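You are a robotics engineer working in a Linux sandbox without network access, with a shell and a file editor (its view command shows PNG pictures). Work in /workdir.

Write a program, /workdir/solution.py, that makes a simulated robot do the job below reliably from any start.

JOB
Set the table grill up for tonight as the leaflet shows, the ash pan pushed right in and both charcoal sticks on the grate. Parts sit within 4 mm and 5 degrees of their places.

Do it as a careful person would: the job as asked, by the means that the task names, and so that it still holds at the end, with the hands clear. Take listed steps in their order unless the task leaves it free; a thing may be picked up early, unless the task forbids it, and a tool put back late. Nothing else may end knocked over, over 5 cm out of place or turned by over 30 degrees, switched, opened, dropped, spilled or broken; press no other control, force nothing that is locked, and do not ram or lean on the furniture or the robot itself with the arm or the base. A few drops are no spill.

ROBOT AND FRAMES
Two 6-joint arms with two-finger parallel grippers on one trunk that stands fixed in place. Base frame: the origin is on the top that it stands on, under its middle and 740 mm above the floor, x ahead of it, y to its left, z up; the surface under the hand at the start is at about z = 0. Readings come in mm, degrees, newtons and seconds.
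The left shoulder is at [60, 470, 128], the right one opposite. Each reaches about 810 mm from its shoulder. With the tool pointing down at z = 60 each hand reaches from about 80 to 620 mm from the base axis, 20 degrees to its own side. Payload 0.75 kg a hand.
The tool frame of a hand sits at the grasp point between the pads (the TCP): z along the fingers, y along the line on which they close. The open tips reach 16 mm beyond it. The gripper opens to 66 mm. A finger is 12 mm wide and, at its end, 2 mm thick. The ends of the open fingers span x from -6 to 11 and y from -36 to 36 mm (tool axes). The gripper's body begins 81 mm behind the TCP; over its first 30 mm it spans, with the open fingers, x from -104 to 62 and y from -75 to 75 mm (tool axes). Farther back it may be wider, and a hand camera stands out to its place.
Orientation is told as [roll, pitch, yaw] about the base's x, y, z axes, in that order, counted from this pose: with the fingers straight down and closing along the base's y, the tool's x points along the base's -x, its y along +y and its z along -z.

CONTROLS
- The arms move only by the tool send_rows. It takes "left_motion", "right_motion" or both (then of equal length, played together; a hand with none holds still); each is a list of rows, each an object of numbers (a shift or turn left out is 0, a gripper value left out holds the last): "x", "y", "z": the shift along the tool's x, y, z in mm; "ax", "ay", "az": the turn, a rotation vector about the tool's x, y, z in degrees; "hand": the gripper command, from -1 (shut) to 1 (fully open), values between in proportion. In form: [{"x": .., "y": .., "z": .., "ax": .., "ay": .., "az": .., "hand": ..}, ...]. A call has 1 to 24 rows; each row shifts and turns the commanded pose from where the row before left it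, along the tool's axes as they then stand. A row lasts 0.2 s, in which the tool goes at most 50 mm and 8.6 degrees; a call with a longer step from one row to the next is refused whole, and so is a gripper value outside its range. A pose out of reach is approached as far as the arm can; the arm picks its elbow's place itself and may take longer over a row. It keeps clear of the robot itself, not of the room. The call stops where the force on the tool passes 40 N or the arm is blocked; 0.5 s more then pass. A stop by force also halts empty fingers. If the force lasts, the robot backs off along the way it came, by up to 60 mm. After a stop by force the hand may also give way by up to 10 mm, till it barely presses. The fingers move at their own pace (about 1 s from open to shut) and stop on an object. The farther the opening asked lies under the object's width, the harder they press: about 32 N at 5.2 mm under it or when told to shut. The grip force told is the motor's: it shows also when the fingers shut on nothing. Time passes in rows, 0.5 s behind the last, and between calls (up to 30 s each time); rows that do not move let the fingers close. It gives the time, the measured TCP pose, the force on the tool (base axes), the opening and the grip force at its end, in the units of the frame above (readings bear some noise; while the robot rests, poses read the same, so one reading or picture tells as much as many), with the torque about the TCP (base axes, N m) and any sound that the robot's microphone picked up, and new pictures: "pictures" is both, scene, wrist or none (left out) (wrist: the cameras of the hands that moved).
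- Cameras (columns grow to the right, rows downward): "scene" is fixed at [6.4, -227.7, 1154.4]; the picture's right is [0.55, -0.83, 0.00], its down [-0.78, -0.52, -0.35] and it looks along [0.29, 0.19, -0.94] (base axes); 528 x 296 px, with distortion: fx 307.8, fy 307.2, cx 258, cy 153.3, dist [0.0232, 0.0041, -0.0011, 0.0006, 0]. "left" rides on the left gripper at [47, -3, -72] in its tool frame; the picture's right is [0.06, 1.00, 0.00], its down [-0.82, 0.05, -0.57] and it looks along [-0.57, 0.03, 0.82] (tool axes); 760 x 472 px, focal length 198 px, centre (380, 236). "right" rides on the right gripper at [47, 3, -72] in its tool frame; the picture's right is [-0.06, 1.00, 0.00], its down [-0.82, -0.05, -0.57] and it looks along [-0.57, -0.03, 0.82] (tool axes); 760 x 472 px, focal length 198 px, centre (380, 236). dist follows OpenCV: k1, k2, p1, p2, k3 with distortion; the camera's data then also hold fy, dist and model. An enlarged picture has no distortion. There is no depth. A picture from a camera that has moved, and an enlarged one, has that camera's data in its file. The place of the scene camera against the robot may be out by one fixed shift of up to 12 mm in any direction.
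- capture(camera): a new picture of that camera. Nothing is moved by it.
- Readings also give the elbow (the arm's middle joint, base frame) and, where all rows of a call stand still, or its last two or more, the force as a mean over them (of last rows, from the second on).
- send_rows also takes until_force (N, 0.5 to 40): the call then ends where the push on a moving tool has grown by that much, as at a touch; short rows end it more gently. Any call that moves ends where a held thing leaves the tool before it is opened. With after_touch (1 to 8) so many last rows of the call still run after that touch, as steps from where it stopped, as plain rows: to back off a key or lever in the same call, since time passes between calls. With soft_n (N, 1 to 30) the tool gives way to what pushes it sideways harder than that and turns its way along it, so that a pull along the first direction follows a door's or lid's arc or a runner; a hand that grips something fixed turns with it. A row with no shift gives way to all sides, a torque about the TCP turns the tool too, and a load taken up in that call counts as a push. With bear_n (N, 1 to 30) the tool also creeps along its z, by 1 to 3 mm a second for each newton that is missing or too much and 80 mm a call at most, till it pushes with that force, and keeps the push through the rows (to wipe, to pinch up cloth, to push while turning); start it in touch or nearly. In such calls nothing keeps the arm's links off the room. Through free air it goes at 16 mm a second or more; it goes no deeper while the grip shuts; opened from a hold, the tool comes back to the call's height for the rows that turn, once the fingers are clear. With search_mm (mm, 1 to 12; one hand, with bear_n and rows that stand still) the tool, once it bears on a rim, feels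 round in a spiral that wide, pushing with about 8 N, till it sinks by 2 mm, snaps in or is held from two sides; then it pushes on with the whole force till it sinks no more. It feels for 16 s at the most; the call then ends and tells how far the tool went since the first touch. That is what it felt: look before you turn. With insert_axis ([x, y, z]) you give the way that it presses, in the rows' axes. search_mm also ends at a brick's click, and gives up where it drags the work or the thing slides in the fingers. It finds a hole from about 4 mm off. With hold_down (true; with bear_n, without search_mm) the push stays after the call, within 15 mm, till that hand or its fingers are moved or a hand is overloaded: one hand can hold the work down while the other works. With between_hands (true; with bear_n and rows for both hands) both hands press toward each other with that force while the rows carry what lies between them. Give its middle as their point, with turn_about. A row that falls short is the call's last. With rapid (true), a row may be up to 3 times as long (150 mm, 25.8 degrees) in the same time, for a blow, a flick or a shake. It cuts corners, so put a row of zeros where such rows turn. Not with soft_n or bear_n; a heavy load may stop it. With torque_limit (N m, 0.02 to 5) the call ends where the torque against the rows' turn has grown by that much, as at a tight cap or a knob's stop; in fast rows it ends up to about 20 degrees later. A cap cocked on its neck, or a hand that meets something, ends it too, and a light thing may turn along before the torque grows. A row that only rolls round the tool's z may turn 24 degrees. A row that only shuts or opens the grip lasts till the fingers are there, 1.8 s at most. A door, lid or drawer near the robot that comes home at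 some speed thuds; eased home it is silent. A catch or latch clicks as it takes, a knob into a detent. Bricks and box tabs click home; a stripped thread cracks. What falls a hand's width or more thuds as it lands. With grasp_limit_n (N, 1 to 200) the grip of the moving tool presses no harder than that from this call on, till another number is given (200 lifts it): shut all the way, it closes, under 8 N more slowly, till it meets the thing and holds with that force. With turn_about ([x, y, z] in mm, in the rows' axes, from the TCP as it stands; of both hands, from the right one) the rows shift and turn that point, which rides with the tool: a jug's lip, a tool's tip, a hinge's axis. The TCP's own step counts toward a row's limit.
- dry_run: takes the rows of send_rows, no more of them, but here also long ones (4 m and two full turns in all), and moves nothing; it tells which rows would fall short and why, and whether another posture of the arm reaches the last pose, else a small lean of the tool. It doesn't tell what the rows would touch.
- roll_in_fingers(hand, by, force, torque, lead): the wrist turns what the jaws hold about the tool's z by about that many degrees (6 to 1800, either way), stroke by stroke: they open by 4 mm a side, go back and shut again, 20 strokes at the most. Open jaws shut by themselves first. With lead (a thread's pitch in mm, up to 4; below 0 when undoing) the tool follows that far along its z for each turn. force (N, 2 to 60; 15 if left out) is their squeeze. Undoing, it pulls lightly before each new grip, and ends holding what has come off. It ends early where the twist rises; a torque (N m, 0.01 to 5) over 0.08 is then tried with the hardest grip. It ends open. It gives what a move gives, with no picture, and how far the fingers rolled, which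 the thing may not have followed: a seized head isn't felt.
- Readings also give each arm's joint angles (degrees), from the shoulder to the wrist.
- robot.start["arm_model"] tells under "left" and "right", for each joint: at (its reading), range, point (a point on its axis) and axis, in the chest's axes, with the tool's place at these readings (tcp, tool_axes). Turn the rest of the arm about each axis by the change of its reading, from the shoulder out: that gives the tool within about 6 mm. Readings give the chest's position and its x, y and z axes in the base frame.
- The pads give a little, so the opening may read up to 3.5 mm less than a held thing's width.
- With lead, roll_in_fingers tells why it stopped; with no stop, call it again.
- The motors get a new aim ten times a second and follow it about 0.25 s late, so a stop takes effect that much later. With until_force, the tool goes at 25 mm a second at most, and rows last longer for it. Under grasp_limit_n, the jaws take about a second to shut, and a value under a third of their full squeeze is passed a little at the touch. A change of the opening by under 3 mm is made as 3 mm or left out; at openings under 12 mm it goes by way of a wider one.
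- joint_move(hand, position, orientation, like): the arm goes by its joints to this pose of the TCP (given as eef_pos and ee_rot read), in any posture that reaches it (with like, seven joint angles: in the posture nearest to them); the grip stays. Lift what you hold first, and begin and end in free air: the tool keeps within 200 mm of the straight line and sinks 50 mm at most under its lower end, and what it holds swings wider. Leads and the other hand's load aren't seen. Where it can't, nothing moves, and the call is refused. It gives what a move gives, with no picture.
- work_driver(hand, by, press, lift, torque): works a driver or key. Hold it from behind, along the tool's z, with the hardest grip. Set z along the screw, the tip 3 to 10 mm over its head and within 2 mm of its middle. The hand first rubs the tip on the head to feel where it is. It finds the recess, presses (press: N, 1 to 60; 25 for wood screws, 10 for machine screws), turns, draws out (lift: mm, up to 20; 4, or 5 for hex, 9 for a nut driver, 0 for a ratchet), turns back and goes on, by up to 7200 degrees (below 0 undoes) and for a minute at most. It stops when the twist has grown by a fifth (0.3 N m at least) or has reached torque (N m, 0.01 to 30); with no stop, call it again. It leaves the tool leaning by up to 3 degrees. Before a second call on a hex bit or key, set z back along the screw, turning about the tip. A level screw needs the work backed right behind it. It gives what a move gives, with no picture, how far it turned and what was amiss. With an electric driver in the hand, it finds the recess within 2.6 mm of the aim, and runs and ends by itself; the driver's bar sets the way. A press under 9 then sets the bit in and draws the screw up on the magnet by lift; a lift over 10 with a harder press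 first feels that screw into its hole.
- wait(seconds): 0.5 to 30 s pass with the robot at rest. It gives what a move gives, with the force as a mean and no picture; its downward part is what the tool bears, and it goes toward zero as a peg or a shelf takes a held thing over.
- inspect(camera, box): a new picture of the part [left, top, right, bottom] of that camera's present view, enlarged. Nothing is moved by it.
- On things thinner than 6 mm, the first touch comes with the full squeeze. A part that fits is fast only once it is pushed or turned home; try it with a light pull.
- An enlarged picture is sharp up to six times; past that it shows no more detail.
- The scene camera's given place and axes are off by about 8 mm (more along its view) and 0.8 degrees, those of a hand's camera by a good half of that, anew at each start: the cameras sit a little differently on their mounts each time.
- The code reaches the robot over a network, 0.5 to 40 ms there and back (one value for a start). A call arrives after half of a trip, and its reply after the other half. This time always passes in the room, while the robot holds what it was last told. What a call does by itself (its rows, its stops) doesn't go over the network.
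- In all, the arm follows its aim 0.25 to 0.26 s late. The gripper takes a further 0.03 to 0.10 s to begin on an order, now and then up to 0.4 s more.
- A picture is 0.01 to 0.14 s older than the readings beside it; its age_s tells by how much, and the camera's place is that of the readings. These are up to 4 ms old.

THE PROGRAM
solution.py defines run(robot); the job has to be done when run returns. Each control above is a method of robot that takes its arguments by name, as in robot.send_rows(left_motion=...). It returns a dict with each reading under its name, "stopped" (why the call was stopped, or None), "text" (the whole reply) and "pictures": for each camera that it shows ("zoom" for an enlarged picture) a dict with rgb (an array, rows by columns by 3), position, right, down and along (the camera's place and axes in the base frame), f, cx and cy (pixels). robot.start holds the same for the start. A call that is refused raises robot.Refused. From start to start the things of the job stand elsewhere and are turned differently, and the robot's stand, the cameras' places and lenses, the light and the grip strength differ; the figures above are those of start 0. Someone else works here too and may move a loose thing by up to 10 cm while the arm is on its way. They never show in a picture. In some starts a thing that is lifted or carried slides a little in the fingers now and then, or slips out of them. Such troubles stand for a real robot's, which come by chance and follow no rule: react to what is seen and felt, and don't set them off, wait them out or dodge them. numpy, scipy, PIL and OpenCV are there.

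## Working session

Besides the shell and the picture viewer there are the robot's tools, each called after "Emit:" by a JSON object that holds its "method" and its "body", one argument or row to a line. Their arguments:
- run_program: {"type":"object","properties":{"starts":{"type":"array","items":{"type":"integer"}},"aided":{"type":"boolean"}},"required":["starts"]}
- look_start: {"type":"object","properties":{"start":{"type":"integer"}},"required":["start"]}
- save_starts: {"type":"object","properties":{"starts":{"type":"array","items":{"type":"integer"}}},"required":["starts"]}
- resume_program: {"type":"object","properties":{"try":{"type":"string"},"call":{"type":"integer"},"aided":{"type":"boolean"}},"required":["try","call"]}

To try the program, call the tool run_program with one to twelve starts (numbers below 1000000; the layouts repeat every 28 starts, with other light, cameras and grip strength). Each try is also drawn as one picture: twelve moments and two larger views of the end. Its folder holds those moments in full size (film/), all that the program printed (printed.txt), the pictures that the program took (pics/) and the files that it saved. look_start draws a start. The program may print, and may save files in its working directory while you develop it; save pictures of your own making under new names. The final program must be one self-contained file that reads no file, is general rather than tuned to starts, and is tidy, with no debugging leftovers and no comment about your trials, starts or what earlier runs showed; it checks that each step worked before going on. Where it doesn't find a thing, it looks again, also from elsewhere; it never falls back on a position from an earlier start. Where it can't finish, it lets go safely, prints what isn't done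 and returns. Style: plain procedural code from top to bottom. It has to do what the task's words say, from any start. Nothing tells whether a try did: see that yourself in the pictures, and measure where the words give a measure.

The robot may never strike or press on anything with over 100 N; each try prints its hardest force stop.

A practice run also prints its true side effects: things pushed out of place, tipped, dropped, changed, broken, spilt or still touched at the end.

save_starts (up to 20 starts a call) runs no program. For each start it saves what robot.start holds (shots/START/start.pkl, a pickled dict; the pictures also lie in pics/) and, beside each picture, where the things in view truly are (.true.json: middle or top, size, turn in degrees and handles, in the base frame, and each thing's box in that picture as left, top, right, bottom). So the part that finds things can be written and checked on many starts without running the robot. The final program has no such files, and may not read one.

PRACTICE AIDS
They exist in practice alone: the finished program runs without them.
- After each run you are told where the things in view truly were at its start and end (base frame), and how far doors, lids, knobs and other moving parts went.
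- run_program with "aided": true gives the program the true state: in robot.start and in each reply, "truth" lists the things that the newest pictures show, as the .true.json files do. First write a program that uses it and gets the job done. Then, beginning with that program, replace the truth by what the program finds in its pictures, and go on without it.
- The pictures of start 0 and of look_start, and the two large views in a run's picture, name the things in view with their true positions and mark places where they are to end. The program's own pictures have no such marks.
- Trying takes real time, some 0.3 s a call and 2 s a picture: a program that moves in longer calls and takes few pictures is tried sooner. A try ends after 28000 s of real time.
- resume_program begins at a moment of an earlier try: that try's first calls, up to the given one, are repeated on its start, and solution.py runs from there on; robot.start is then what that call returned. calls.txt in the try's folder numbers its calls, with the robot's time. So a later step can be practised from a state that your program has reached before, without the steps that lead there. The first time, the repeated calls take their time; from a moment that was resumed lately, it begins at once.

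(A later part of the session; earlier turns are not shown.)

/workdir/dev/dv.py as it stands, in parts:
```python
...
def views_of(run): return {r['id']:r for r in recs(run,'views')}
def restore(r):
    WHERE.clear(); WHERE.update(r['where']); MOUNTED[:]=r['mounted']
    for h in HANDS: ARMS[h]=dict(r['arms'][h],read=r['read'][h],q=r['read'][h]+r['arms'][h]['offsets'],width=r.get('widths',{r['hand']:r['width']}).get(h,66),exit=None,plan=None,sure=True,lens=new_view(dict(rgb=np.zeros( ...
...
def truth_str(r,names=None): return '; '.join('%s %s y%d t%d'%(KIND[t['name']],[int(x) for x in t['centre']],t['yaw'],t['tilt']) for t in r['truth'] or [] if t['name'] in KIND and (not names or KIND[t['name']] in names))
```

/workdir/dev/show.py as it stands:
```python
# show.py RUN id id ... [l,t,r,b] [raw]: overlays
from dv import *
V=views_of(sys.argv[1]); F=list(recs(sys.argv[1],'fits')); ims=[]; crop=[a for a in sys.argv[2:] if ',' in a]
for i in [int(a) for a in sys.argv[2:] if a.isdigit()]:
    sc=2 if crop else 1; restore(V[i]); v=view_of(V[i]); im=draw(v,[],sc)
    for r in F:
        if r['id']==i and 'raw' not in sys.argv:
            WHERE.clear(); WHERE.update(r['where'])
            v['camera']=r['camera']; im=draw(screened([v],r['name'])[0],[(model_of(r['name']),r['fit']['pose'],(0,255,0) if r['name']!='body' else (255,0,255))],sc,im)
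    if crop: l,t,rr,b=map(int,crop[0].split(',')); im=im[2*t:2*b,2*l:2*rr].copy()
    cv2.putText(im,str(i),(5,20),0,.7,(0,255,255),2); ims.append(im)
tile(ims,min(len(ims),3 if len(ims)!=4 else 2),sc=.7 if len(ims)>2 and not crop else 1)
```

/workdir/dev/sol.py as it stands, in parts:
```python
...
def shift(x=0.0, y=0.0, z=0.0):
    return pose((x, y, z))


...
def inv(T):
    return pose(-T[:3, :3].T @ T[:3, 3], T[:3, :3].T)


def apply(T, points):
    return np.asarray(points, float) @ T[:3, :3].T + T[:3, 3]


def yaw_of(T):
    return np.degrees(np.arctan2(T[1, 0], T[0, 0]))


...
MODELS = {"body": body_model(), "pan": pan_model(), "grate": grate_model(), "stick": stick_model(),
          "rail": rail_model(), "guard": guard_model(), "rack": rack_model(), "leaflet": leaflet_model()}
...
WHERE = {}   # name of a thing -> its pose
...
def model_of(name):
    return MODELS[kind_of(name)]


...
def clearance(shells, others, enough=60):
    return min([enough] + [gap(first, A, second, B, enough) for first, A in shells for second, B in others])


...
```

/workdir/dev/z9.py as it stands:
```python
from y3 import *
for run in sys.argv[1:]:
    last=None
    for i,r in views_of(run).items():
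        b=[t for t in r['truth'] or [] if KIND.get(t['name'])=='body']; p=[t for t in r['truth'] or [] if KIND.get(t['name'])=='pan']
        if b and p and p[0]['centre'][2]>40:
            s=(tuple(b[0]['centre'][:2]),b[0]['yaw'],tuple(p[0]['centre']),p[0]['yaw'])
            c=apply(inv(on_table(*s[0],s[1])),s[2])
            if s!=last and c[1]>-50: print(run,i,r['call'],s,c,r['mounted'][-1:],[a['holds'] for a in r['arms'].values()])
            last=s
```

```bash
cd /workdir; cat src/00_head.py src/10_models.py src/40_room.py
```

```text
"""Sets the table grill up: ash pan, fire grate, charcoal, rails, wind guard, rack.

All lengths are in mm and all angles in degrees. A pose is a 4 x 4 matrix in the base frame.
Every part has a model whose edges are fitted to the hand cameras' pictures; the hands are
guided by those fits, since the motors' readings alone are too coarse for the parts' clearances.
"""
import contextlib
import functools
import itertools

import cv2
import numpy as np
from scipy.optimize import least_squares
from scipy.spatial import ConvexHull
from scipy.spatial.transform import Rotation

RNG = np.random.default_rng(0)


class Trouble(Exception):
    """A step did not work; the caller looks again and tries anew."""


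class Unreachable(Trouble):
    """An arm has no place to go to, or no way there; it has not moved."""


# ---------------------------------------------------------------- poses

def pose(position=(0, 0, 0), rotation=None):
    T = np.eye(4)
    T[:3, 3] = position
    if rotation is not None:
        T[:3, :3] = rotation
    return T


def shift(x=0.0, y=0.0, z=0.0):
    return pose((x, y, z))


def turn(axis, angle):
    """A turn about the x (0), y (1) or z (2) axis."""
    c, s = np.cos(np.radians(angle)), np.sin(np.radians(angle))
    i, j = (axis + 1) % 3, (axis + 2) % 3
    T = np.eye(4)
    T[i, i], T[i, j], T[j, i], T[j, j] = c, -s, s, c
    return T


def on_table(x, y, yaw):
    return shift(x, y) @ turn(2, yaw)


def inv(T):
    return pose(-T[:3, :3].T @ T[:3, 3], T[:3, :3].T)


def apply(T, points):
    return np.asarray(points, float) @ T[:3, :3].T + T[:3, 3]


def yaw_of(T):
    return np.degrees(np.arctan2(T[1, 0], T[0, 0]))


def tilt_of(T):
    return np.degrees(np.arccos(np.clip(T[2, 2], -1, 1)))


def flat(T):
    return on_table(T[0, 3], T[1, 3], yaw_of(T))


def wrap(angle):
    return (angle + 180) % 360 - 180


def unit(v):
    return v / np.maximum(np.linalg.norm(v, axis=-1, keepdims=True), 1e-9)


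def nudge(T, step):
    """T shifted by step[:3] and turned about its own origin by step[3:] (base axes)."""
    return pose(T[:3, 3] + step[:3], Rotation.from_rotvec(step[3:], degrees=True).as_matrix() @ T[:3, :3])


def step_between(A, B):
    """The step that nudges A to B."""
    return np.r_[B[:3, 3] - A[:3, 3], Rotation.from_matrix(B[:3, :3] @ A[:3, :3].T).as_rotvec(degrees=True)]


def apart(A, B):
    """Distance and angle between two poses."""
    step = step_between(A, B)
    return np.linalg.norm(step[:3]), np.linalg.norm(step[3:])


def lever(A, B):
    """How a step of the pose A moves a pose B that rides on it."""
    J = np.eye(6)
    J[:3, 3:] = np.radians(np.cross(np.eye(3), B[:3, 3] - A[:3, 3]).T)
    return J


def spread(T, shifts, turns, about=None):
    """Covariance of a step of T, for given deviations along and about the axes of the pose `about`."""
    about = pose(T[:3, 3]) if about is None else about
    J = lever(about, T) @ np.kron(np.eye(2), about[:3, :3])
    return J @ np.diag(np.r_[np.ones(3) * shifts, np.ones(3) * turns] ** 2) @ J.T
# ---------------------------------------------------------------- models of the things

CLAY, DARK, RED, STEEL, WOOD, PAPER = range(6)
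TINTS = np.array([(0.3, 0.37, 0.47), (-1.1, -0.95, -0.6), (-0.45, -1.05, -1.0), (-0.05, 0.12, 0.47),
                  (0.05, 0.05, 0.05), (-0.05, 0.2, 0.65)], np.float32)   # log of each stuff's colour over the table's


def solid(corners, stuff=DARK, rounded=False):
    """A convex solid. Of a rounded one, the edges between its facets show only as its outline."""
    corners = np.array(corners, float)
    planes = []
    for plane in ConvexHull(corners).equations:
        if all(np.abs(plane - other).max() > 1e-4 for other in planes):
            planes.append(plane)
    planes = np.array(planes)
    touching = np.abs(corners @ planes[:, :3].T + planes[:, 3]) < 1e-3
    edges = []
    for a, b in itertools.combinations(range(len(planes)), 2):
        ends = corners[touching[:, a] & touching[:, b]]
        if len(ends) == 2:
            edges.append((ends[0], ends[1], planes[a, :3], planes[b, :3], rounded and planes[a, :3] @ planes[b, :3] > 0.6))
    return {"corners": corners, "planes": planes, "edges": edges, "stuff": stuff}


def corners_of(xs, ys, zs):
    return list(itertools.product(xs, ys, zs))


def box(xs, ys, zs, stuff=DARK):
    return solid(corners_of(xs, ys, zs), stuff)


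def prism(outline, axis, ends, stuff=DARK, rounded=False):
    return solid([np.insert(np.array(p, float), axis, e) for p in outline for e in ends], stuff, rounded)


def rod(middle, radius, axis, ends, stuff=STEEL, facets=12):
    a = (np.arange(facets) + 0.5) * 2 * np.pi / facets
    return prism(np.c_[np.cos(a), np.sin(a)] * radius + middle, axis, ends, stuff, True)


def stack(solids):
    """The planes of several solids as one array: solid, face, equation."""
    planes = np.zeros((len(solids), max(len(s["planes"]) for s in solids), 4), np.float32)
    planes[:, :, 3] = -1e4
    for i, s in enumerate(solids):
        planes[i, :len(s["planes"])] = s["planes"]
    return planes


def heights(planes, points):
    """How far each point lies outside each face: face, solid, point."""
    faces = planes.transpose(1, 0, 2)
    return faces[..., :3] @ points.T.astype(np.float32) + faces[..., 3:]


def hidden(planes, points, eye):
    """Which points have one of the solids between them and the eye."""
    near = heights(planes, points) + 0.05
    rate = heights(planes, eye[None]) + 0.05 - near
    with np.errstate(divide="ignore", invalid="ignore"):
        cut = -near / np.where(np.abs(rate) < 1e-6, 1e-6, rate)
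    enter = np.where(rate <= -1e-6, cut, 0.002).max(0)
    leave = np.where(rate > -1e-6, cut, 1).min(0)
    return (np.minimum(leave, 1) > np.maximum(enter, 0.002)).any(0)


def edge_samples(solids, spacing):
    """Points on those edges of a union of solids that show as a line."""
    rows = []
    for s in solids:
        for a, b, n1, n2, soft in s["edges"]:
            length = np.linalg.norm(b - a)
            count = max(round(length / spacing), int(length > 1.5))
            rows += [np.r_[a + (b - a) * (k + 0.5) / count, (b - a) / length, n1, n2, soft, s["stuff"]] for k in range(count)]
    rows = np.array(rows)
    planes, stuff = stack(solids), np.array([s["stuff"] for s in solids])
    u, v = rows[:, 6:9], np.cross(rows[:, 3:6], rows[:, 6:9])
    around = []
    for a in np.radians(np.arange(8) * 45 + 22.5):
        within = heights(planes, rows[:, :3] + 0.15 * (np.cos(a) * u + np.sin(a) * v)).max(0) < 0
        around.append(np.where(within, stuff[:, None], -1).max(0))
    around = np.array(around)
    filled = (around >= 0).sum(0)
    square = np.abs((rows[:, 6:9] * rows[:, 9:12]).sum(1)) < 0.1
    seam = (filled == 4) & square & (np.where(around < 0, 99, around).min(0) == around.max(0))
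    rows = rows[(filled < 8) & ~seam]
    return rows[np.sort(np.unique(np.round(np.c_[rows[:, :3], np.abs(rows[:, 3:6])]), axis=0, return_index=True)[1])]


def shell(solids, spacing=14):
    """Solids with points along their edges, for telling how far two things are apart."""
    points = np.vstack([np.linspace(a, b, 2 + int(np.linalg.norm(b - a) / spacing)) for s in solids for a, b, *_ in s["edges"]])
    points = points[np.unique(np.round(points / 3), axis=0, return_index=True)[1]]
    middle = (points.min(0) + points.max(0)) / 2
    return {"planes": stack(solids), "points": points, "middle": middle, "radius": np.linalg.norm(points - middle, axis=1).max()}


def model(solids, rough, spacing):
    """A thing as the cameras see it (solids) and as it is in the way (rough)."""
    return dict(shell(rough), sight=stack(solids), stuffs=np.array([s["stuff"] for s in solids]), edges=edge_samples(solids, spacing))


RIM, LEDGE, SLOT_FLOOR, SLOT_TOP, NOTCH_FLOOR = 125, 58, 28, 56, 117


def body_model():
    """The slot is in the -y wall, the pins stand on the +y wall."""
    rough = [box((-125, 125), (53, 75), (7, RIM), CLAY), box((-125, 125), (-75, -53), (SLOT_TOP, RIM), CLAY),
             box((-125, 125), (-75, 53), (7, SLOT_FLOOR), CLAY)]
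    fine = [box((-45, 45), (-75.3, -75), (69.5, 107), PAPER)]
    for s in (-1, 1):
        rough += [box((53 * s, 125 * s), (-75, 53), (SLOT_FLOOR, LEDGE), CLAY),
                  box((103 * s, 125 * s), (-53, 53), (LEDGE, NOTCH_FLOOR), CLAY),
                  box((117.4 * s, 125 * s), (-53, 53), (NOTCH_FLOOR, RIM), CLAY),
                  rod((108 * s, 64), 3, 2, (RIM, RIM + 20), facets=8)]
        rough += [box((103 * s, 117.4 * s), ys, (NOTCH_FLOOR, RIM), CLAY) for ys in ((-53, -45), (-29, 29), (45, 53))]
        fine += [box((110.9 * s, 125 * s), ys, (22, 108)) for ys in ((-75.5, -75), (75, 75.5))]
        for zs in ((7, 22), (108, RIM - 0.3)):
            fine += [box((-125.5, 125.5), (75 * s, 75.5 * s), zs), box((125 * s, 125.5 * s), (-75, 75), zs)]
    return model(rough + fine, rough, 7)


def pan_model():
    """The knob is at -y; the front plate's back is at y = -45.5."""
    front = [box((-60, 60), (-48.5, -45.5), (0, 33.6), RED), box((-6.9, 6.9), (-75.5, -48.5), (5.3, 28.4))]

    def wall(low, high):
        return solid(corners_of(*low, [0]) + corners_of(*high, [22.3]), STEEL)
    tray = [box((-47, 47), (-42.6, 71.1), (0, 1), STEEL), wall(((-47.8, 47.8), (71.1, 71.9)), ((-50.3, 50.3), (73, 73.8))),
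            wall(((-47.8, 47.8), (-43.4, -42.6)), ((-50.3, 50.3), (-45.5, -44.7)))]
    tray += [wall(((47 * s, 47.8 * s), (-42.6, 71.1)), ((49.5 * s, 50.3 * s), (-44.7, 73))) for s in (-1, 1)]
    return model(front + tray, front + [box((-50, 50), (-45.5, 74), (0, 22.3))], 4)


def grate_model():
    """Bars along y, a tab in the middle, and ribs that make a bed for a stick at x = -56 and x = 56."""
    raised = [box((-3.9, 3.9), (-19.8, 19.8), (7.4, 39))] + [box((x - 3.9, x + 3.9), (-42, 42), (7.4, 15.6)) for x in (-80, -32, 32, 80)]
    bars = [box((x - 3.9, x + 3.9), (-42.4, 42.4), (0, 7.4)) for x in range(-96, 97, 16)]
    frame = [box((-99.9, 99.9), (42.4 * s, 50 * s), (0, 7.4)) for s in (-1, 1)]
    return model(raised + bars + frame, raised + [box((-100, 100), (-50, 50), (0, 8))], 7)


def stick_model():
    """A hexagonal stick along y."""
    a = np.radians(np.arange(6) * 60)
    stick = [prism(np.c_[18 * np.cos(a), 15.6 + 18 * np.sin(a)], 1, (-40, 40))]
    return model(stick, stick, 2.5)


def rail_model():
    """A square bar along x; its bevels make it look thinner than it is."""
    seen = [box((-115.8, 115.8), (-6.7, 6.7), (0.3, 13.7), STEEL)]
    made, ends = model(seen, [box((-116, 116), (-7, 7), (0, 14))], 4), edge_samples(seen, 1.5)
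    made["edges"] = np.vstack([made["edges"][np.abs(made["edges"][:, 3]) > 0.5], ends[np.abs(ends[:, 3]) < 0.5]])
    return made


def guard_model():
    """The long wall is at +y, the sleeves stand at y = 20.5."""
    walls = [box((-123.4, 123.4), (27.2, 30), (0, 60), RED)]
    for s in (-1, 1):
        walls += [prism([(27.2, 0), (27.2, 60), (1.5, 60), (-29.3, 30.5), (-29.3, 0)], 0, (120.6 * s, 123.4 * s), RED),
                  rod((108 * s, 20.6), 6.6, 2, (0, 30))]
    return model(walls, walls, 4)


def rack_model():
    """The origin is under the middle of the grid; the handle is at -y."""
    outline = [(x * s, 16.4 + z * t) for x, z in ((8, 4.6), (7, 7), (4.6, 8)) for s in (-1, 1) for t in (-1, 1)]
    handle = [prism(outline, 1, (-124.5, -78), WOOD, True), box((-4.8, 4.8), (-78, -57.5), (14.3, 17.2), STEEL)]
    grid = [rod((x, 17), 1.5, 1, (-57, 57), facets=8) for x in range(-96, 97, 12)]
    rough = [box((-100, 100), (-61, 61), (15.5, 18.5)), box((-8, 8), (-125, -61), (8.5, 24.5))]
    for s in (-1, 1):
        grid += [box((-97.5, 97.5), (53.7 * s, 57.5 * s), (13, 16.2), STEEL), box((-97, 97), (23.5 * s, 28.6 * s), (13, 16.2), STEEL)]
        rough += [box((90 * s, 98 * s), (20 * t, 28 * t), (0, 13)) for t in (-1, 1)]
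    return model(handle + grid, rough, 7)


def leaflet_model():
    """The sheet leans back on its stand and faces -y."""
    sheet = [prism([(-96.5, 0), (52, 265), (53, 264.5), (-95.5, 0)], 0, (-210, 210), PAPER)]
    return model(sheet, [prism([(-96.5, 0), (52, 265), (96.5, 0)], 0, (-210, 210))], 12)


def finger_solids(side, grown=0.0):
    """One finger in the tool frame, as it stands with the jaws shut."""
    def section(xs, ys, z):
        return corners_of((xs[0] - grown, xs[1] + grown), (side * (ys[0] - 0.3 * grown), side * (ys[1] + grown)), [z])
    return [solid(section((-3, 7), (0, 2.2), 16 + grown) + section((-25, 20), (6, 23), -46)),
            solid(section((-22, 19), (6, 21), -37) + section((-25, 28), (6.5, 23), -44)
                  + section((-25, 28), (6.5, 23), -54) + section((-19, 21), (6.5, 23), -62)),
            solid(section((-19, 21), (6.5, 23), -62) + section((-19, 21), (6.5, 23), -81))]


MODELS = {"body": body_model(), "pan": pan_model(), "grate": grate_model(), "stick": stick_model(),
          "rail": rail_model(), "guard": guard_model(), "rack": rack_model(), "leaflet": leaflet_model()}
FINGERS = {side: dict(shell(finger_solids(side), 10), sight=stack(finger_solids(side, 1.2))) for side in (-1, 1)}
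PALM = shell([box((-30, 26), (-75, 75), (-104, -81)), box((26, 62), (-12, 12), (-90, -68)),
              box((-32, 28), (-28, 28), (-225, -104)), box((-108, -32), (-23, 23), (-135, -94))], 22)
PALM_SIGHT = stack([box((-30, 26), (-75, 75), (-104, -73))])
UPPER_LINK = shell([box((-25, 25), (-35, 35), (90, 270)), box((-25, 85), (-38, 38), (270, 335))], 45)
FORE_LINK = shell([box((-28, 28), (-35, 35), (0, 300))], 35)
ARM_BASE = shell([rod((0, 0), 132, 2, (0, 73)), rod((0, 0), 109, 2, (73, 123)), rod((0, 0), 74, 2, (123, 170)),
                  box((-210, 0), (-45, 45), (0, 70))], 40)
STAND = shell([rod((0, 0), 50, 2, (0, 110), facets=8), solid(corners_of((-28, 28), (-28, 28), [100]) + corners_of((-250, 10), (-45, 45), [900]))], 45)


# ---------------------------------------------------------------- what is where, and what is in the way

ROBOT = {}   # "link": the robot's controls
ARMS = {}    # hand -> its posture, calibration, last command and load
WHERE = {}   # name of a thing -> its pose
MOUNTED = []   # the parts that sit in or on the body
FAILED = []   # (hand, tool pose) of the grasps that did not work
MISSED = []   # (name, pose) of each part that was not seen where it should have been


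def model_of(name):
    return MODELS[kind_of(name)]


def tool_of(hand):
    return tool_at(hand, ARMS[hand]["q"])


def camera_of(hand):
    return tool_of(hand) @ ARMS[hand]["mount"]


def gap(first, A, second, B, enough=60):
    """How far two shells at A and B are apart at least; beyond `enough` it is only estimated."""
    relative = inv(A) @ B
    rough = np.linalg.norm(apply(relative, second["middle"]) - first["middle"]) - first["radius"] - second["radius"]
    if rough > enough:
        return rough
    return min(heights(first["planes"], apply(relative, second["points"])).max(0).min(),
               heights(second["planes"], apply(inv(relative), first["points"])).max(0).min())


def hand_shells(T, width):
    return [(PALM, T)] + [(FINGERS[side], T @ shift(y=side * width / 2)) for side in (-1, 1)]


def link_shells(hand, q):
    frames = joint_frames(hand, q)
    return [(UPPER_LINK, frames[1]), (FORE_LINK, frames[2])]


def arm_shells(hand):
    arm = ARMS[hand]
    return link_shells(hand, arm["q"]) + hand_shells(tool_of(hand), arm["width"])


def fixtures():
    return [(STAND, np.eye(4))] + [(ARM_BASE, pose(shoulder(hand) * (1, 1, 0))) for hand in HANDS]


def obstacles(layout, without=()):
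    return fixtures() + [(model_of(name), T) for name, T in layout.items() if name not in without]


def load_of(hand):
    arm = ARMS[hand]
    return (model_of(arm["holds"]), arm["grasp"]) if arm["holds"] else None


def around(hand):
    """Everything that an arm must keep clear of."""
    return obstacles(WHERE, [ARMS[hand]["holds"]]) + arm_shells(OTHER[hand])


def clearance(shells, others, enough=60):
    return min([enough] + [gap(first, A, second, B, enough) for first, A in shells for second, B in others])


def wall_gap(shells):
    """How far shells keep from where walls may stand: behind the leaflet, and at the table's right end."""
    points = np.vstack([apply(T, first["points"]) for first, T in shells])
    x, y = WHERE["leaflet"][:2, 3] if "leaflet" in WHERE else (565, 600)
    return min(x + 95 - points[:, 0].max(), points[:, 1].min() - min(y - 1180, -610), 790 - points[:, 1].max())


def height_of(shells):
    return min(apply(T, first["points"])[:, 2].min() for first, T in shells)


def room_for(hand, q, width, others, load=None, enough=60):
    """The least gap between the arm in posture q, with its load (model, grasp), and everything else.
    The lowest 50 mm over the table count as taken, since a thing may have been moved there."""
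    T, links = tool_at(hand, q), link_shells(hand, q)
    moving = hand_shells(T, width) + ([(load[0], T @ inv(load[1]))] if load else [])
    return min(clearance(moving, others + links[:1], enough), clearance(links[1:], others, enough),
               wall_gap(moving + links) + 10, max(height_of(moving) - 50, 0.3 * height_of(moving)))


def joint_path(start, end, pace=1.0):
    """Postures from start to end, one for each row, easing in and out."""
    count = int(np.ceil(np.abs((end - start) / (3.2, 3.2, 4.5, 6, 6, 7)).max() / pace)) + 1
    times = np.cumsum([0.4] + [1] * (count - 1) + [0.6, 0.25])
    return list(start + np.outer(times / times[-1], end - start))


def line_path(hand, start, end, step=12.0):
    """Postures along the straight line between two tool poses, or None if it leaves the reach."""
    whole = step_between(start, end)
    count = int(np.ceil(max(np.linalg.norm(whole[:3]) / step, np.linalg.norm(whole[3:]) / 4, 1)))
    path = [posture(hand, nudge(start, whole * (k + 1) / count)) for k in range(count)]
    return None if any(q is None for q in path) or np.abs(np.diff(path + path[-1:], axis=0)).max() > 40 else path


def route(hand, start, goal, width, others, load=None, margin=22):
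    """Corner postures of a free way between two postures."""
    ends = [(tool_at(hand, q), room_for(hand, q, width, others, load, margin)) for q in (start, goal)]
    lowest = lowest_with(ARMS[hand]["holds"]) + (0, 0, 6, 0, 0, 0)

    def free(a, b):
        path = joint_path(a, b, 0.7)
        for k in RNG.permutation(len(path)):
            T = tool_at(hand, path[k])
            needed = min([margin] + [room - 2.5 + 0.2 * np.linalg.norm((T - end)[:2, 3]) for end, room in ends])
            if room_for(hand, path[k], width, others, load, margin) < needed:
                return False
        return True

    def raised(q, by, inward):
        T = tool_at(hand, q)
        q = posture(hand, shift(*(unit(shoulder(hand) - T[:3, 3])[:2] * inward), by) @ T)
        return q if q is not None and q[2] > lowest[2] else None

    if free(start, goal):
        return [goal]
    lifts = [(by, inward) for by in (30, 70, 110, 150, 200, 250) for inward in (0, 40, 90, 150)]
    sides = [[q] + [up for lift in lifts for up in [raised(q, *lift)] if up is not None and free(q, up)] for q in (start, goal)]
    pairs = sorted(itertools.product(*sides), key=lambda pair: tool_at(hand, pair[0])[2, 3] + tool_at(hand, pair[1])[2, 3])
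    for a, b in pairs[1:]:
        if free(a, b):
            return [q for q in (a, b) if q is not start and q is not goal] + [goal]
    for _ in range(60):
        a, b = (side[RNG.integers(len(side))] for side in sides)
        between = np.clip((a + b) / 2 + RNG.normal(size=6) * (15, 12, 12, 10, 15, 40) - (0, 20, 0, 0, 0, 0), lowest, HIGHEST)
        if free(a, between) and free(between, b):
            return [a, between, b, goal]
    if margin > 12:
        return route(hand, start, goal, width, others, load, 12)
    raise Unreachable(f"no free way for the {hand} arm")
```

```bash
cd /workdir/dev; export OMP_NUM_THREADS=1 OPENBLAS_NUM_THREADS=1; python3 z9.py 032_start206 | tail -40; python3 show.py 032_start206 110 113 114; ls /tmp/m.png
```

```text
032_start206 24 86 ((313.0, 104.0), -103.0, (190.0, -225.0, 68.0), -90.0) [348.2 -45.8  68. ] [] [None, 'pan']
032_start206 34 126 ((313.0, 104.0), -103.0, (269.0, 113.0, 46.0), -103.0) [  1.1 -44.9  46. ] [] ['pan', None]
032_start206 35 130 ((313.0, 104.0), -103.0, (282.0, 111.0, 45.0), -103.0) [  0.2 -31.8  45. ] [] ['pan', None]
032_start206 113 411 ((313.0, 104.0), -103.0, (281.0, 111.0, 48.0), -103.0) [  0.4 -32.8  48. ] ['guard'] ['rack', None]
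032_start206 114 414 ((313.0, 104.0), -103.0, (280.0, 112.0, 45.0), -103.0) [ -0.4 -34.   45. ] ['guard'] ['rack', None]
/tmp/m.png
```

View /tmp/m.png

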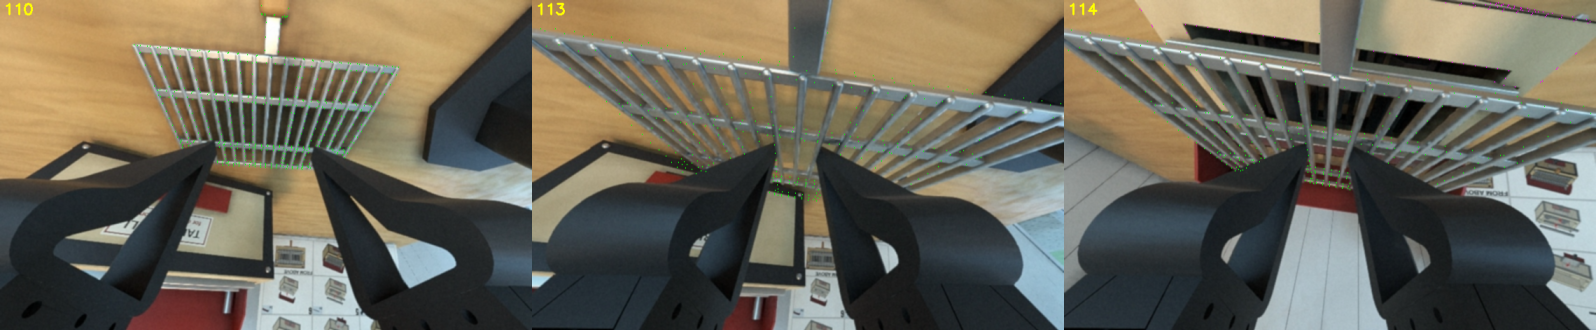

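```bash
cd /workdir; grep -n "plan rack" runs/032_start206/log.txt; grep -n -A28 "plan rack" runs/032_start206/log.txt | cut -c1-220; sed -n 400,420p runs/032_start206/calls.txt | cut -c1-200
```

```text
302:397 t742 plan rack left [ 0.   0.2 -1. ]
302:397 t742 plan rack left [ 0.   0.2 -1. ]
303-402 t759 observe rack #110 0.79/0.70/530 [ 0.5  0.6  0.9  0.2 -0.4 -0.2]
304-404 t761 observe rack #111 0.74/0.64/431 [-0.2  0.   0.  -0.1  0.1  0.1]
305-405 t763 ease [ 0.6  1.2  1.4  0.2  0.1 -0. ] [ 0.3 -1.4  4.3]
306-406 t764 ease [ 0.   1.8 -0.2  0.4  0.2  0.1] [-2.   1.1 11.3]
307-407 t765 observe rack #112 0.70/0.50/338 [ 0.5 -0.3 -0.6 -0.3  0.4 -0.1]
308-408 t766 shut rack [ 1.1 -0.1  0.7] 26.8
309-411 t770 load rack #113 0.49/0.33/314 [-1.1 -1.3  1.3 -9.2  5.4 -1.9]
310-414 t778 load rack #114 0.68/0.44/315 [-0.4 -4.1 -3.  -9.7  1.6  0.6]
311-414 t778 observe body #114 0.84/0.83/94 [-0.3  0.8  0.1 -0.1  0.2  0.3]
312-414 t778 vantage right [ 29.6  14.5  35.1  44.8 112.7  55.4] 2.45 [312.  66. 511.]
313-416 t785 anchor body #115 0.81/0.80/258 [ 0.6 -0.3 -0.8  0.2 -0.2 -0. ]
314-416 t785 cross rack #115 0.75/0.32/456 [ 0.  -0.5  0.1  0.   0.1  0. ]
315-416 t785 merged rack #115 0.75/0.32/456 [-0.  -0.4  0.1 -0.   0.  -0. ]
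316-419 t788 settled rack [ 0.2 -0.3  1.1 -0.1  0.  -0.2]
317-420 t789 ease [ 1.1 -0.5  0.3  0.  -0.2 -0.1] [ 0.2 -1.7  3.5]
318-421 t790 ease [ 0.5 -0.8  0.7 -0.1 -0.2 -0. ] [ 1.3 -1.2  2.4]
319-422 t791 observe body #116 0.99/0.99/29 [ 0.1  0.   0.2 -0.  -0.  -0.1]
320-422 t791 load rack #116 0.70/0.36/312 [ 0.1  0.4 -0.3 -0.  -0.2 -0.1]
321-423 t792 anchor body #117 0.80/0.81/274 [ 0.4 -0.3 -0.6  0.2 -0.1  0.1]
322-423 t792 cross rack #117 0.73/0.35/466 [ 0.3 -0.4  0.7  0.1  0.1  0. ]
323-423 t792 merged rack #117 0.73/0.35/466 [-0.  -0.3  0.2 -0.   0.  -0. ]
324-423 t792 at rack 0 [ 1.7 -1.1  1.6 -0.1  0.  -0.5] -1.5
325-425 t794 settled rack [-0.  -0.3 -0.3 -0.1 -0.1 -0.2]
326-426 t796 ease [ 0.4  0.6 -1.8  0.3  0.3  0.1] [ 0.  -1.   8.6]
327-427 t796 observe body #118 0.97/0.97/7 [-0.  -0.1  0.2  0.1  0.   0. ]
328-427 t796 load rack #118 0.68/0.35/312 [-0.   0.3 -0.2 -0.2  0.2 -0. ]
329-428 t797 anchor body #119 0.80/0.75/283 [ 0.4 -0.3 -0.2  0.3 -0.   0.1]
330-428 t797 cross rack #119 0.72/0.76/477 [ 0.1 -0.4  0.5 -0.2 -0.   0. ]
400 732.4 s send_rows
401 733.1 s send_rows
402 734.2 s send_rows
403 734.3 s inspect
404 735.3 s send_rows
405 736.3 s send_rows
406 737.9 s send_rows
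407 739.0 s send_rows
408 740.4 s send_rows
409 741.1 s send_rows
410 742.0 s send_rows
411 742.1 s inspect
412 748.1 s send_rows
413 749.6 s send_rows
414 755.1 s send_rows
415 758.2 s send_rows
416 759.0 s send_rows
417 760.5 s send_rows
418 761.3 s send_rows
419 762.8 s send_rows
420 764.1 s send_rows
```

```bash
cd /workdir/dev; export OMP_NUM_THREADS=1 OPENBLAS_NUM_THREADS=1; cat dv.py | head -60; cat > z10.py <<'E'
import pickle,sys,numpy as np
from sol import *
import sol
run=sys.argv[1]
views=pickle.load(open(f'../runs/{run}/views.pkl','rb'))
print(type(views), len(views))
v=views[112] if not isinstance(views,dict) else views[112]
print(v.keys())
E
python3 z10.py 032_start206
```

```text
from sol import *
import pickle,json,time,sys
np.set_printoptions(precision=2,suppress=True,linewidth=170)
def unpack(p):
    if p is None: return None
    p=dict(p); p['rgb']=cv2.imdecode(p['rgb'],1); return p
def read_pose(r,h): return pose(r[h+'_eef_pos'],Rotation.from_euler('xyz',r[h+'_ee_rot'],degrees=True).as_matrix())@DOWN
def draw(view,items,sc=1,im=None):
    if im is None: im=cv2.resize(np.clip(view['image'],0,255).astype('u1')[:,:,::-1],None,fx=sc,fy=sc,interpolation=cv2.INTER_CUBIC)
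    for it in items:
        th,T=it[:2]; col=it[2] if len(it)>2 else (0,255,0)
        e=visible_edges(view,th,T)
        for u in (project(view,apply(inv(view['camera'])@T,e[:,:3]))+.5)*sc: cv2.rectangle(im,(int(u[0]),int(u[1])),(int(u[0])+(sc>1),int(u[1])+1),col,-1)
    return im
def tile(ims,cols,out='/tmp/m.png',sc=1):
    ims=[cv2.resize(i,None,fx=sc,fy=sc,interpolation=cv2.INTER_AREA) for i in ims] if sc!=1 else ims
    h=max(i.shape[0] for i in ims);w=max(i.shape[1] for i in ims); M=np.zeros(((len(ims)+cols-1)//cols*h,cols*w,3),np.uint8)
    for k,i in enumerate(ims): M[k//cols*h:][:i.shape[0],k%cols*w:][:,:i.shape[1]]=i
    cv2.imwrite(out,M)
KIND={'table grill body':'body','ash pan':'pan','fire grate':'grate','charcoal stick':'stick','steel rail':'rail','wind guard':'guard','grill rack':'rack','leaflet':'leaflet'}
def true_pose(t):
    T=on_table(*t['centre'][:2],t['yaw'])
    return T@shift(y=34) if t['name']=='grill rack' else T
def load_survey(run):
    truth,V=pickle.load(open(f'/workdir/runs/{run}/survey.pkl','rb'))
    WHERE.clear()
    for h in HANDS: ARMS[h]=dict(offsets=np.zeros(6),mount=camera_mount(h),holds=None,read=V[0]['read'][h],width=66)
    views=[]
    for v in V:
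        w=new_view(unpack(v['picture']),None); w.update(hand=v['hand'],read=v['read'],width=v['width'],tag=v.get('tag')); views.append(w)
    for h in HANDS: ARMS[h]['mount']=ARMS[h]['fitted mount']=fit_mount(h,[v for v in views if v['hand']==h][:4])
    for v in views: aim_view(v)
    T={}
    for t in truth:
        k=KIND[t['name']]; P=true_pose(t)
        if any(kind_of(n)==k and apart(P,Q)[0]<8 for n,Q in T.items()): continue
        T[k if k not in('stick','rail') else k+' %d'%(1+sum(kind_of(n)==k for n in T))]=P
    return T,views
def calibrated(run):
    T,views=load_survey(run); _,W,A=pickle.load(open('/workdir/dev/sv1.pkl','rb'))[run]
    WHERE.update(W); ARMS.update(A)
    for v in views: aim_view(v)
    return T,views
def layout_of(start):
    import glob
    T={}
    for st in (start%28,start%28+28):
      for p in sorted(glob.glob(f'/workdir/shots/{st}/**/*.true.json',recursive=True)):
        d=json.load(open(p)); d=d if isinstance(d,list) else d.get('things',d.get('truth'))
        for t in d:
            if t['name'] not in KIND: continue
            k=KIND[t['name']]; P=true_pose(t)
            if any(kind_of(n)==k and apart(P,Q)[0]<8 for n,Q in T.items()): continue
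            T[k if k not in('stick','rail') else k+' %d'%(1+sum(kind_of(n)==k for n in T))]=P
    if 'leaflet' not in T: T['leaflet']=on_table(680,T['body'][1,3]+400,-90)
    return T
def recs(run,f):
    import glob
    f=open(glob.glob(f'/workdir/runs/*{run}*/{f}.pkl')[-1],'rb')
    while True:
<class 'dict'> 16Traceback (most recent call last):
  File "/workdir/dev/z10.py", line 7, in <module>
    v=views[112] if not isinstance(views,dict) else views[112]
                                                    ~~~~~^^^^^
KeyError: 112
```

```bash
cd /workdir/dev; export OMP_NUM_THREADS=1 OPENBLAS_NUM_THREADS=1; sed -n 60,100p dv.py; cat z9.py; cat harness.py
```

```text
    while True:
        try: yield pickle.load(f)
        except EOFError: return
def views_of(run): return {r['id']:r for r in recs(run,'views')}
def restore(r):
    WHERE.clear(); WHERE.update(r['where']); MOUNTED[:]=r['mounted']
    for h in HANDS: ARMS[h]=dict(r['arms'][h],read=r['read'][h],q=r['read'][h]+r['arms'][h]['offsets'],width=r.get('widths',{r['hand']:r['width']}).get(h,66),exit=None,plan=None,sure=True,lens=new_view(dict(rgb=np.zeros((472,760,3)),f=198.2,cx=380,cy=236),None))
def view_of(r):
    v=new_view(dict(rgb=cv2.imdecode(r['rgb'],1),f=r['f'],cx=r['centre'][0]+.5,cy=r['centre'][1]+.5),r['camera'])
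    v.update(hand=r['hand'],widths=r.get('widths',{r['hand']:r['width'],OTHER[r['hand']]:66}),read=r['read']); return aim_view(v)
def truth_str(r,names=None): return '; '.join('%s %s y%d t%d'%(KIND[t['name']],[int(x) for x in t['centre']],t['yaw'],t['tilt']) for t in r['truth'] or [] if t['name'] in KIND and (not names or KIND[t['name']] in names))
from y3 import *
for run in sys.argv[1:]:
    last=None
    for i,r in views_of(run).items():
        b=[t for t in r['truth'] or [] if KIND.get(t['name'])=='body']; p=[t for t in r['truth'] or [] if KIND.get(t['name'])=='pan']
        if b and p and p[0]['centre'][2]>40:
            s=(tuple(b[0]['centre'][:2]),b[0]['yaw'],tuple(p[0]['centre']),p[0]['yaw'])
            c=apply(inv(on_table(*s[0],s[1])),s[2])
            if s!=last and c[1]>-50: print(run,i,r['call'],s,c,r['mounted'][-1:],[a['holds'] for a in r['arms'].values()])
            last=s


import pickle, time as _time
np.set_printoptions(precision=1, suppress=True, linewidth=200)
_LOG = {"n": 0, "calls": 0, "t": 0, "file": None, "seen": {}}
def _packed(view):
    if "id" not in view["kept"]:
        _LOG["n"] += 1; view["kept"]["id"] = _LOG["n"]
    return view["kept"]["id"]
def _dump(f, rec):
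    with open(f, "ab") as f: pickle.dump(rec, f)
def log(*a):
    if _LOG["file"] is None: _LOG["file"] = open("log.txt", "w")
    if len(a) > 2 and isinstance(a[2], dict) and "match" in a[2]:
        tag, name, fit, T, view = a
        _dump("fits.pkl", dict(tag=tag, name=name, fit=fit, prior=T, id=_packed(view), where=dict(WHERE), hand=view["hand"], width=view["widths"][view["hand"]], holds=ARMS[view["hand"]]["holds"],
                               tool=tool_at(view["hand"], view["read"][view["hand"]] + ARMS[view["hand"]]["offsets"]), camera=view["camera"], mounted=list(MOUNTED)))
        a = (tag, name, "#%d" % _packed(view), "%.2f/%.2f/%d" % (fit["match"], fit["worst"], fit["count"]), step_between(np.eye(4), inv(T) @ fit["pose"]))
    print("%d t%.0f" % (_LOG["calls"], _LOG["t"]), *a, file=_LOG["file"], flush=True)
def drove(hand, wanted, way, free):
    arm = ARMS[hand]; q = wanted[-1]
    _dump("drives.pkl", dict(hand=hand, q=q, read=arm["read"], way=way, lead=lead(hand, q, way), holds=arm["holds"], grasp=arm["grasp"], free=free, start=wanted[0], rows=len(wanted) - 1, call=_LOG["calls"], force=arm["force"]))
_note, _look, _run = note, look, run
def note(reply):
    _LOG["calls"] += 1; _LOG["t"] = reply.get("time", 0); _LOG["truth"] = reply.get("truth")
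    if reply.get("stopped"): log("STOP", reply["stopped"], reply["text"][:300].replace("\n", " | "))
    return _note(reply)
_new_view = new_view
def new_view(picture, camera, screens=()):
    view = _new_view(picture, camera, screens)
    view["kept"]["png"] = cv2.imencode(".jpg", picture["rgb"], [cv2.IMWRITE_JPEG_QUALITY, 97])[1]
    return view
def look(hand, names=()):
    if _LOG["t"] > 1900: raise SystemExit("dev time cap")
    view = _look(hand, names)
    _dump("views.pkl", dict(id=_packed(view), wall=_time.time(), time=_LOG["t"], rgb=view["kept"].pop("png"), f=view["f"], centre=view["centre"], hand=hand, read=view["read"], width=view["widths"][hand], widths=view["widths"], camera=view["camera"],
                            truth=_LOG.get("truth"), call=_LOG["calls"], where=dict(WHERE), mounted=list(MOUNTED), arms={h: {k: a.get(k) for k in ("offsets", "mount", "holds", "grasp")} for h, a in ARMS.items()}))
    return view
def run(robot):
    t0 = _time.process_time()
    try: _run(robot)
    finally:
        import resource; log("cpu", _time.process_time() - t0, resource.getrusage(0).ru_maxrss // 1000)
        _dump("end.pkl", (robot.start.get("truth"), robot.capture(camera="scene").get("truth")))
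```

```bash
cd /workdir/dev; export OMP_NUM_THREADS=1 OPENBLAS_NUM_THREADS=1; cat > z10.py <<'E'
from dv import *
V=views_of('032_start206')
r=V[112]; restore(r)
B=WHERE['body']
print(truth_str(r))
P=inv(B)@WHERE['rack']; print(P, yaw_of(P))
pts=apply(P,MODELS['rack']['points']); print(pts.min(0),pts.max(0))
for z in (0,5,10,15,20,25,30,40,55):
    print(z,[ (n,round(clearance([(MODELS['rack'],shift(z=z)@WHERE['rack'])],[(model_of(n),WHERE[n])],30),1)) for n in ('pan','body')])
E
python3 z10.py
```

```text
body [313, 104, 73] y-103 t0; pan [282, 111, 45] y-103 t0; grate [312, 105, 78] y77 t0; stick [324, 160, 82] y-103 t0; rail [349, 95, 124] y-103 t0; stick [301, 48, 82] y77 t0; rail [276, 111, 124] y-103 t0; guard [355, 95, 155] y-103 t0; rack [114, 206, 12] y-83 t0
[[   0.94   -0.34   -0.    -66.39]
 [   0.34    0.94   -0.   -183.84]
 [   0.      0.      1.      0.07]
 [   0.      0.      0.      1.  ]] 19.69820876616524
[-181.16 -304.31   -0.46] [ 48.26 -92.76  24.46]
0 [('pan', np.float32(14.1)), ('body', np.float32(14.4))]
5 [('pan', np.float32(9.1)), ('body', np.float32(14.4))]
10 [('pan', np.float32(4.1)), ('body', np.float32(14.4))]
15 [('pan', np.float32(-0.8)), ('body', np.float32(14.4))]
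20 [('pan', np.float32(-1.5)), ('body', np.float32(14.4))]
25 [('pan', np.float32(-1.5)), ('body', np.float32(14.4))]
30 [('pan', np.float32(-1.5)), ('body', np.float32(14.5))]
40 [('pan', np.float32(-0.3)), ('body', np.float32(14.4))]
55 [('pan', np.float32(14.0)), ('body', np.float32(15.3))]
```

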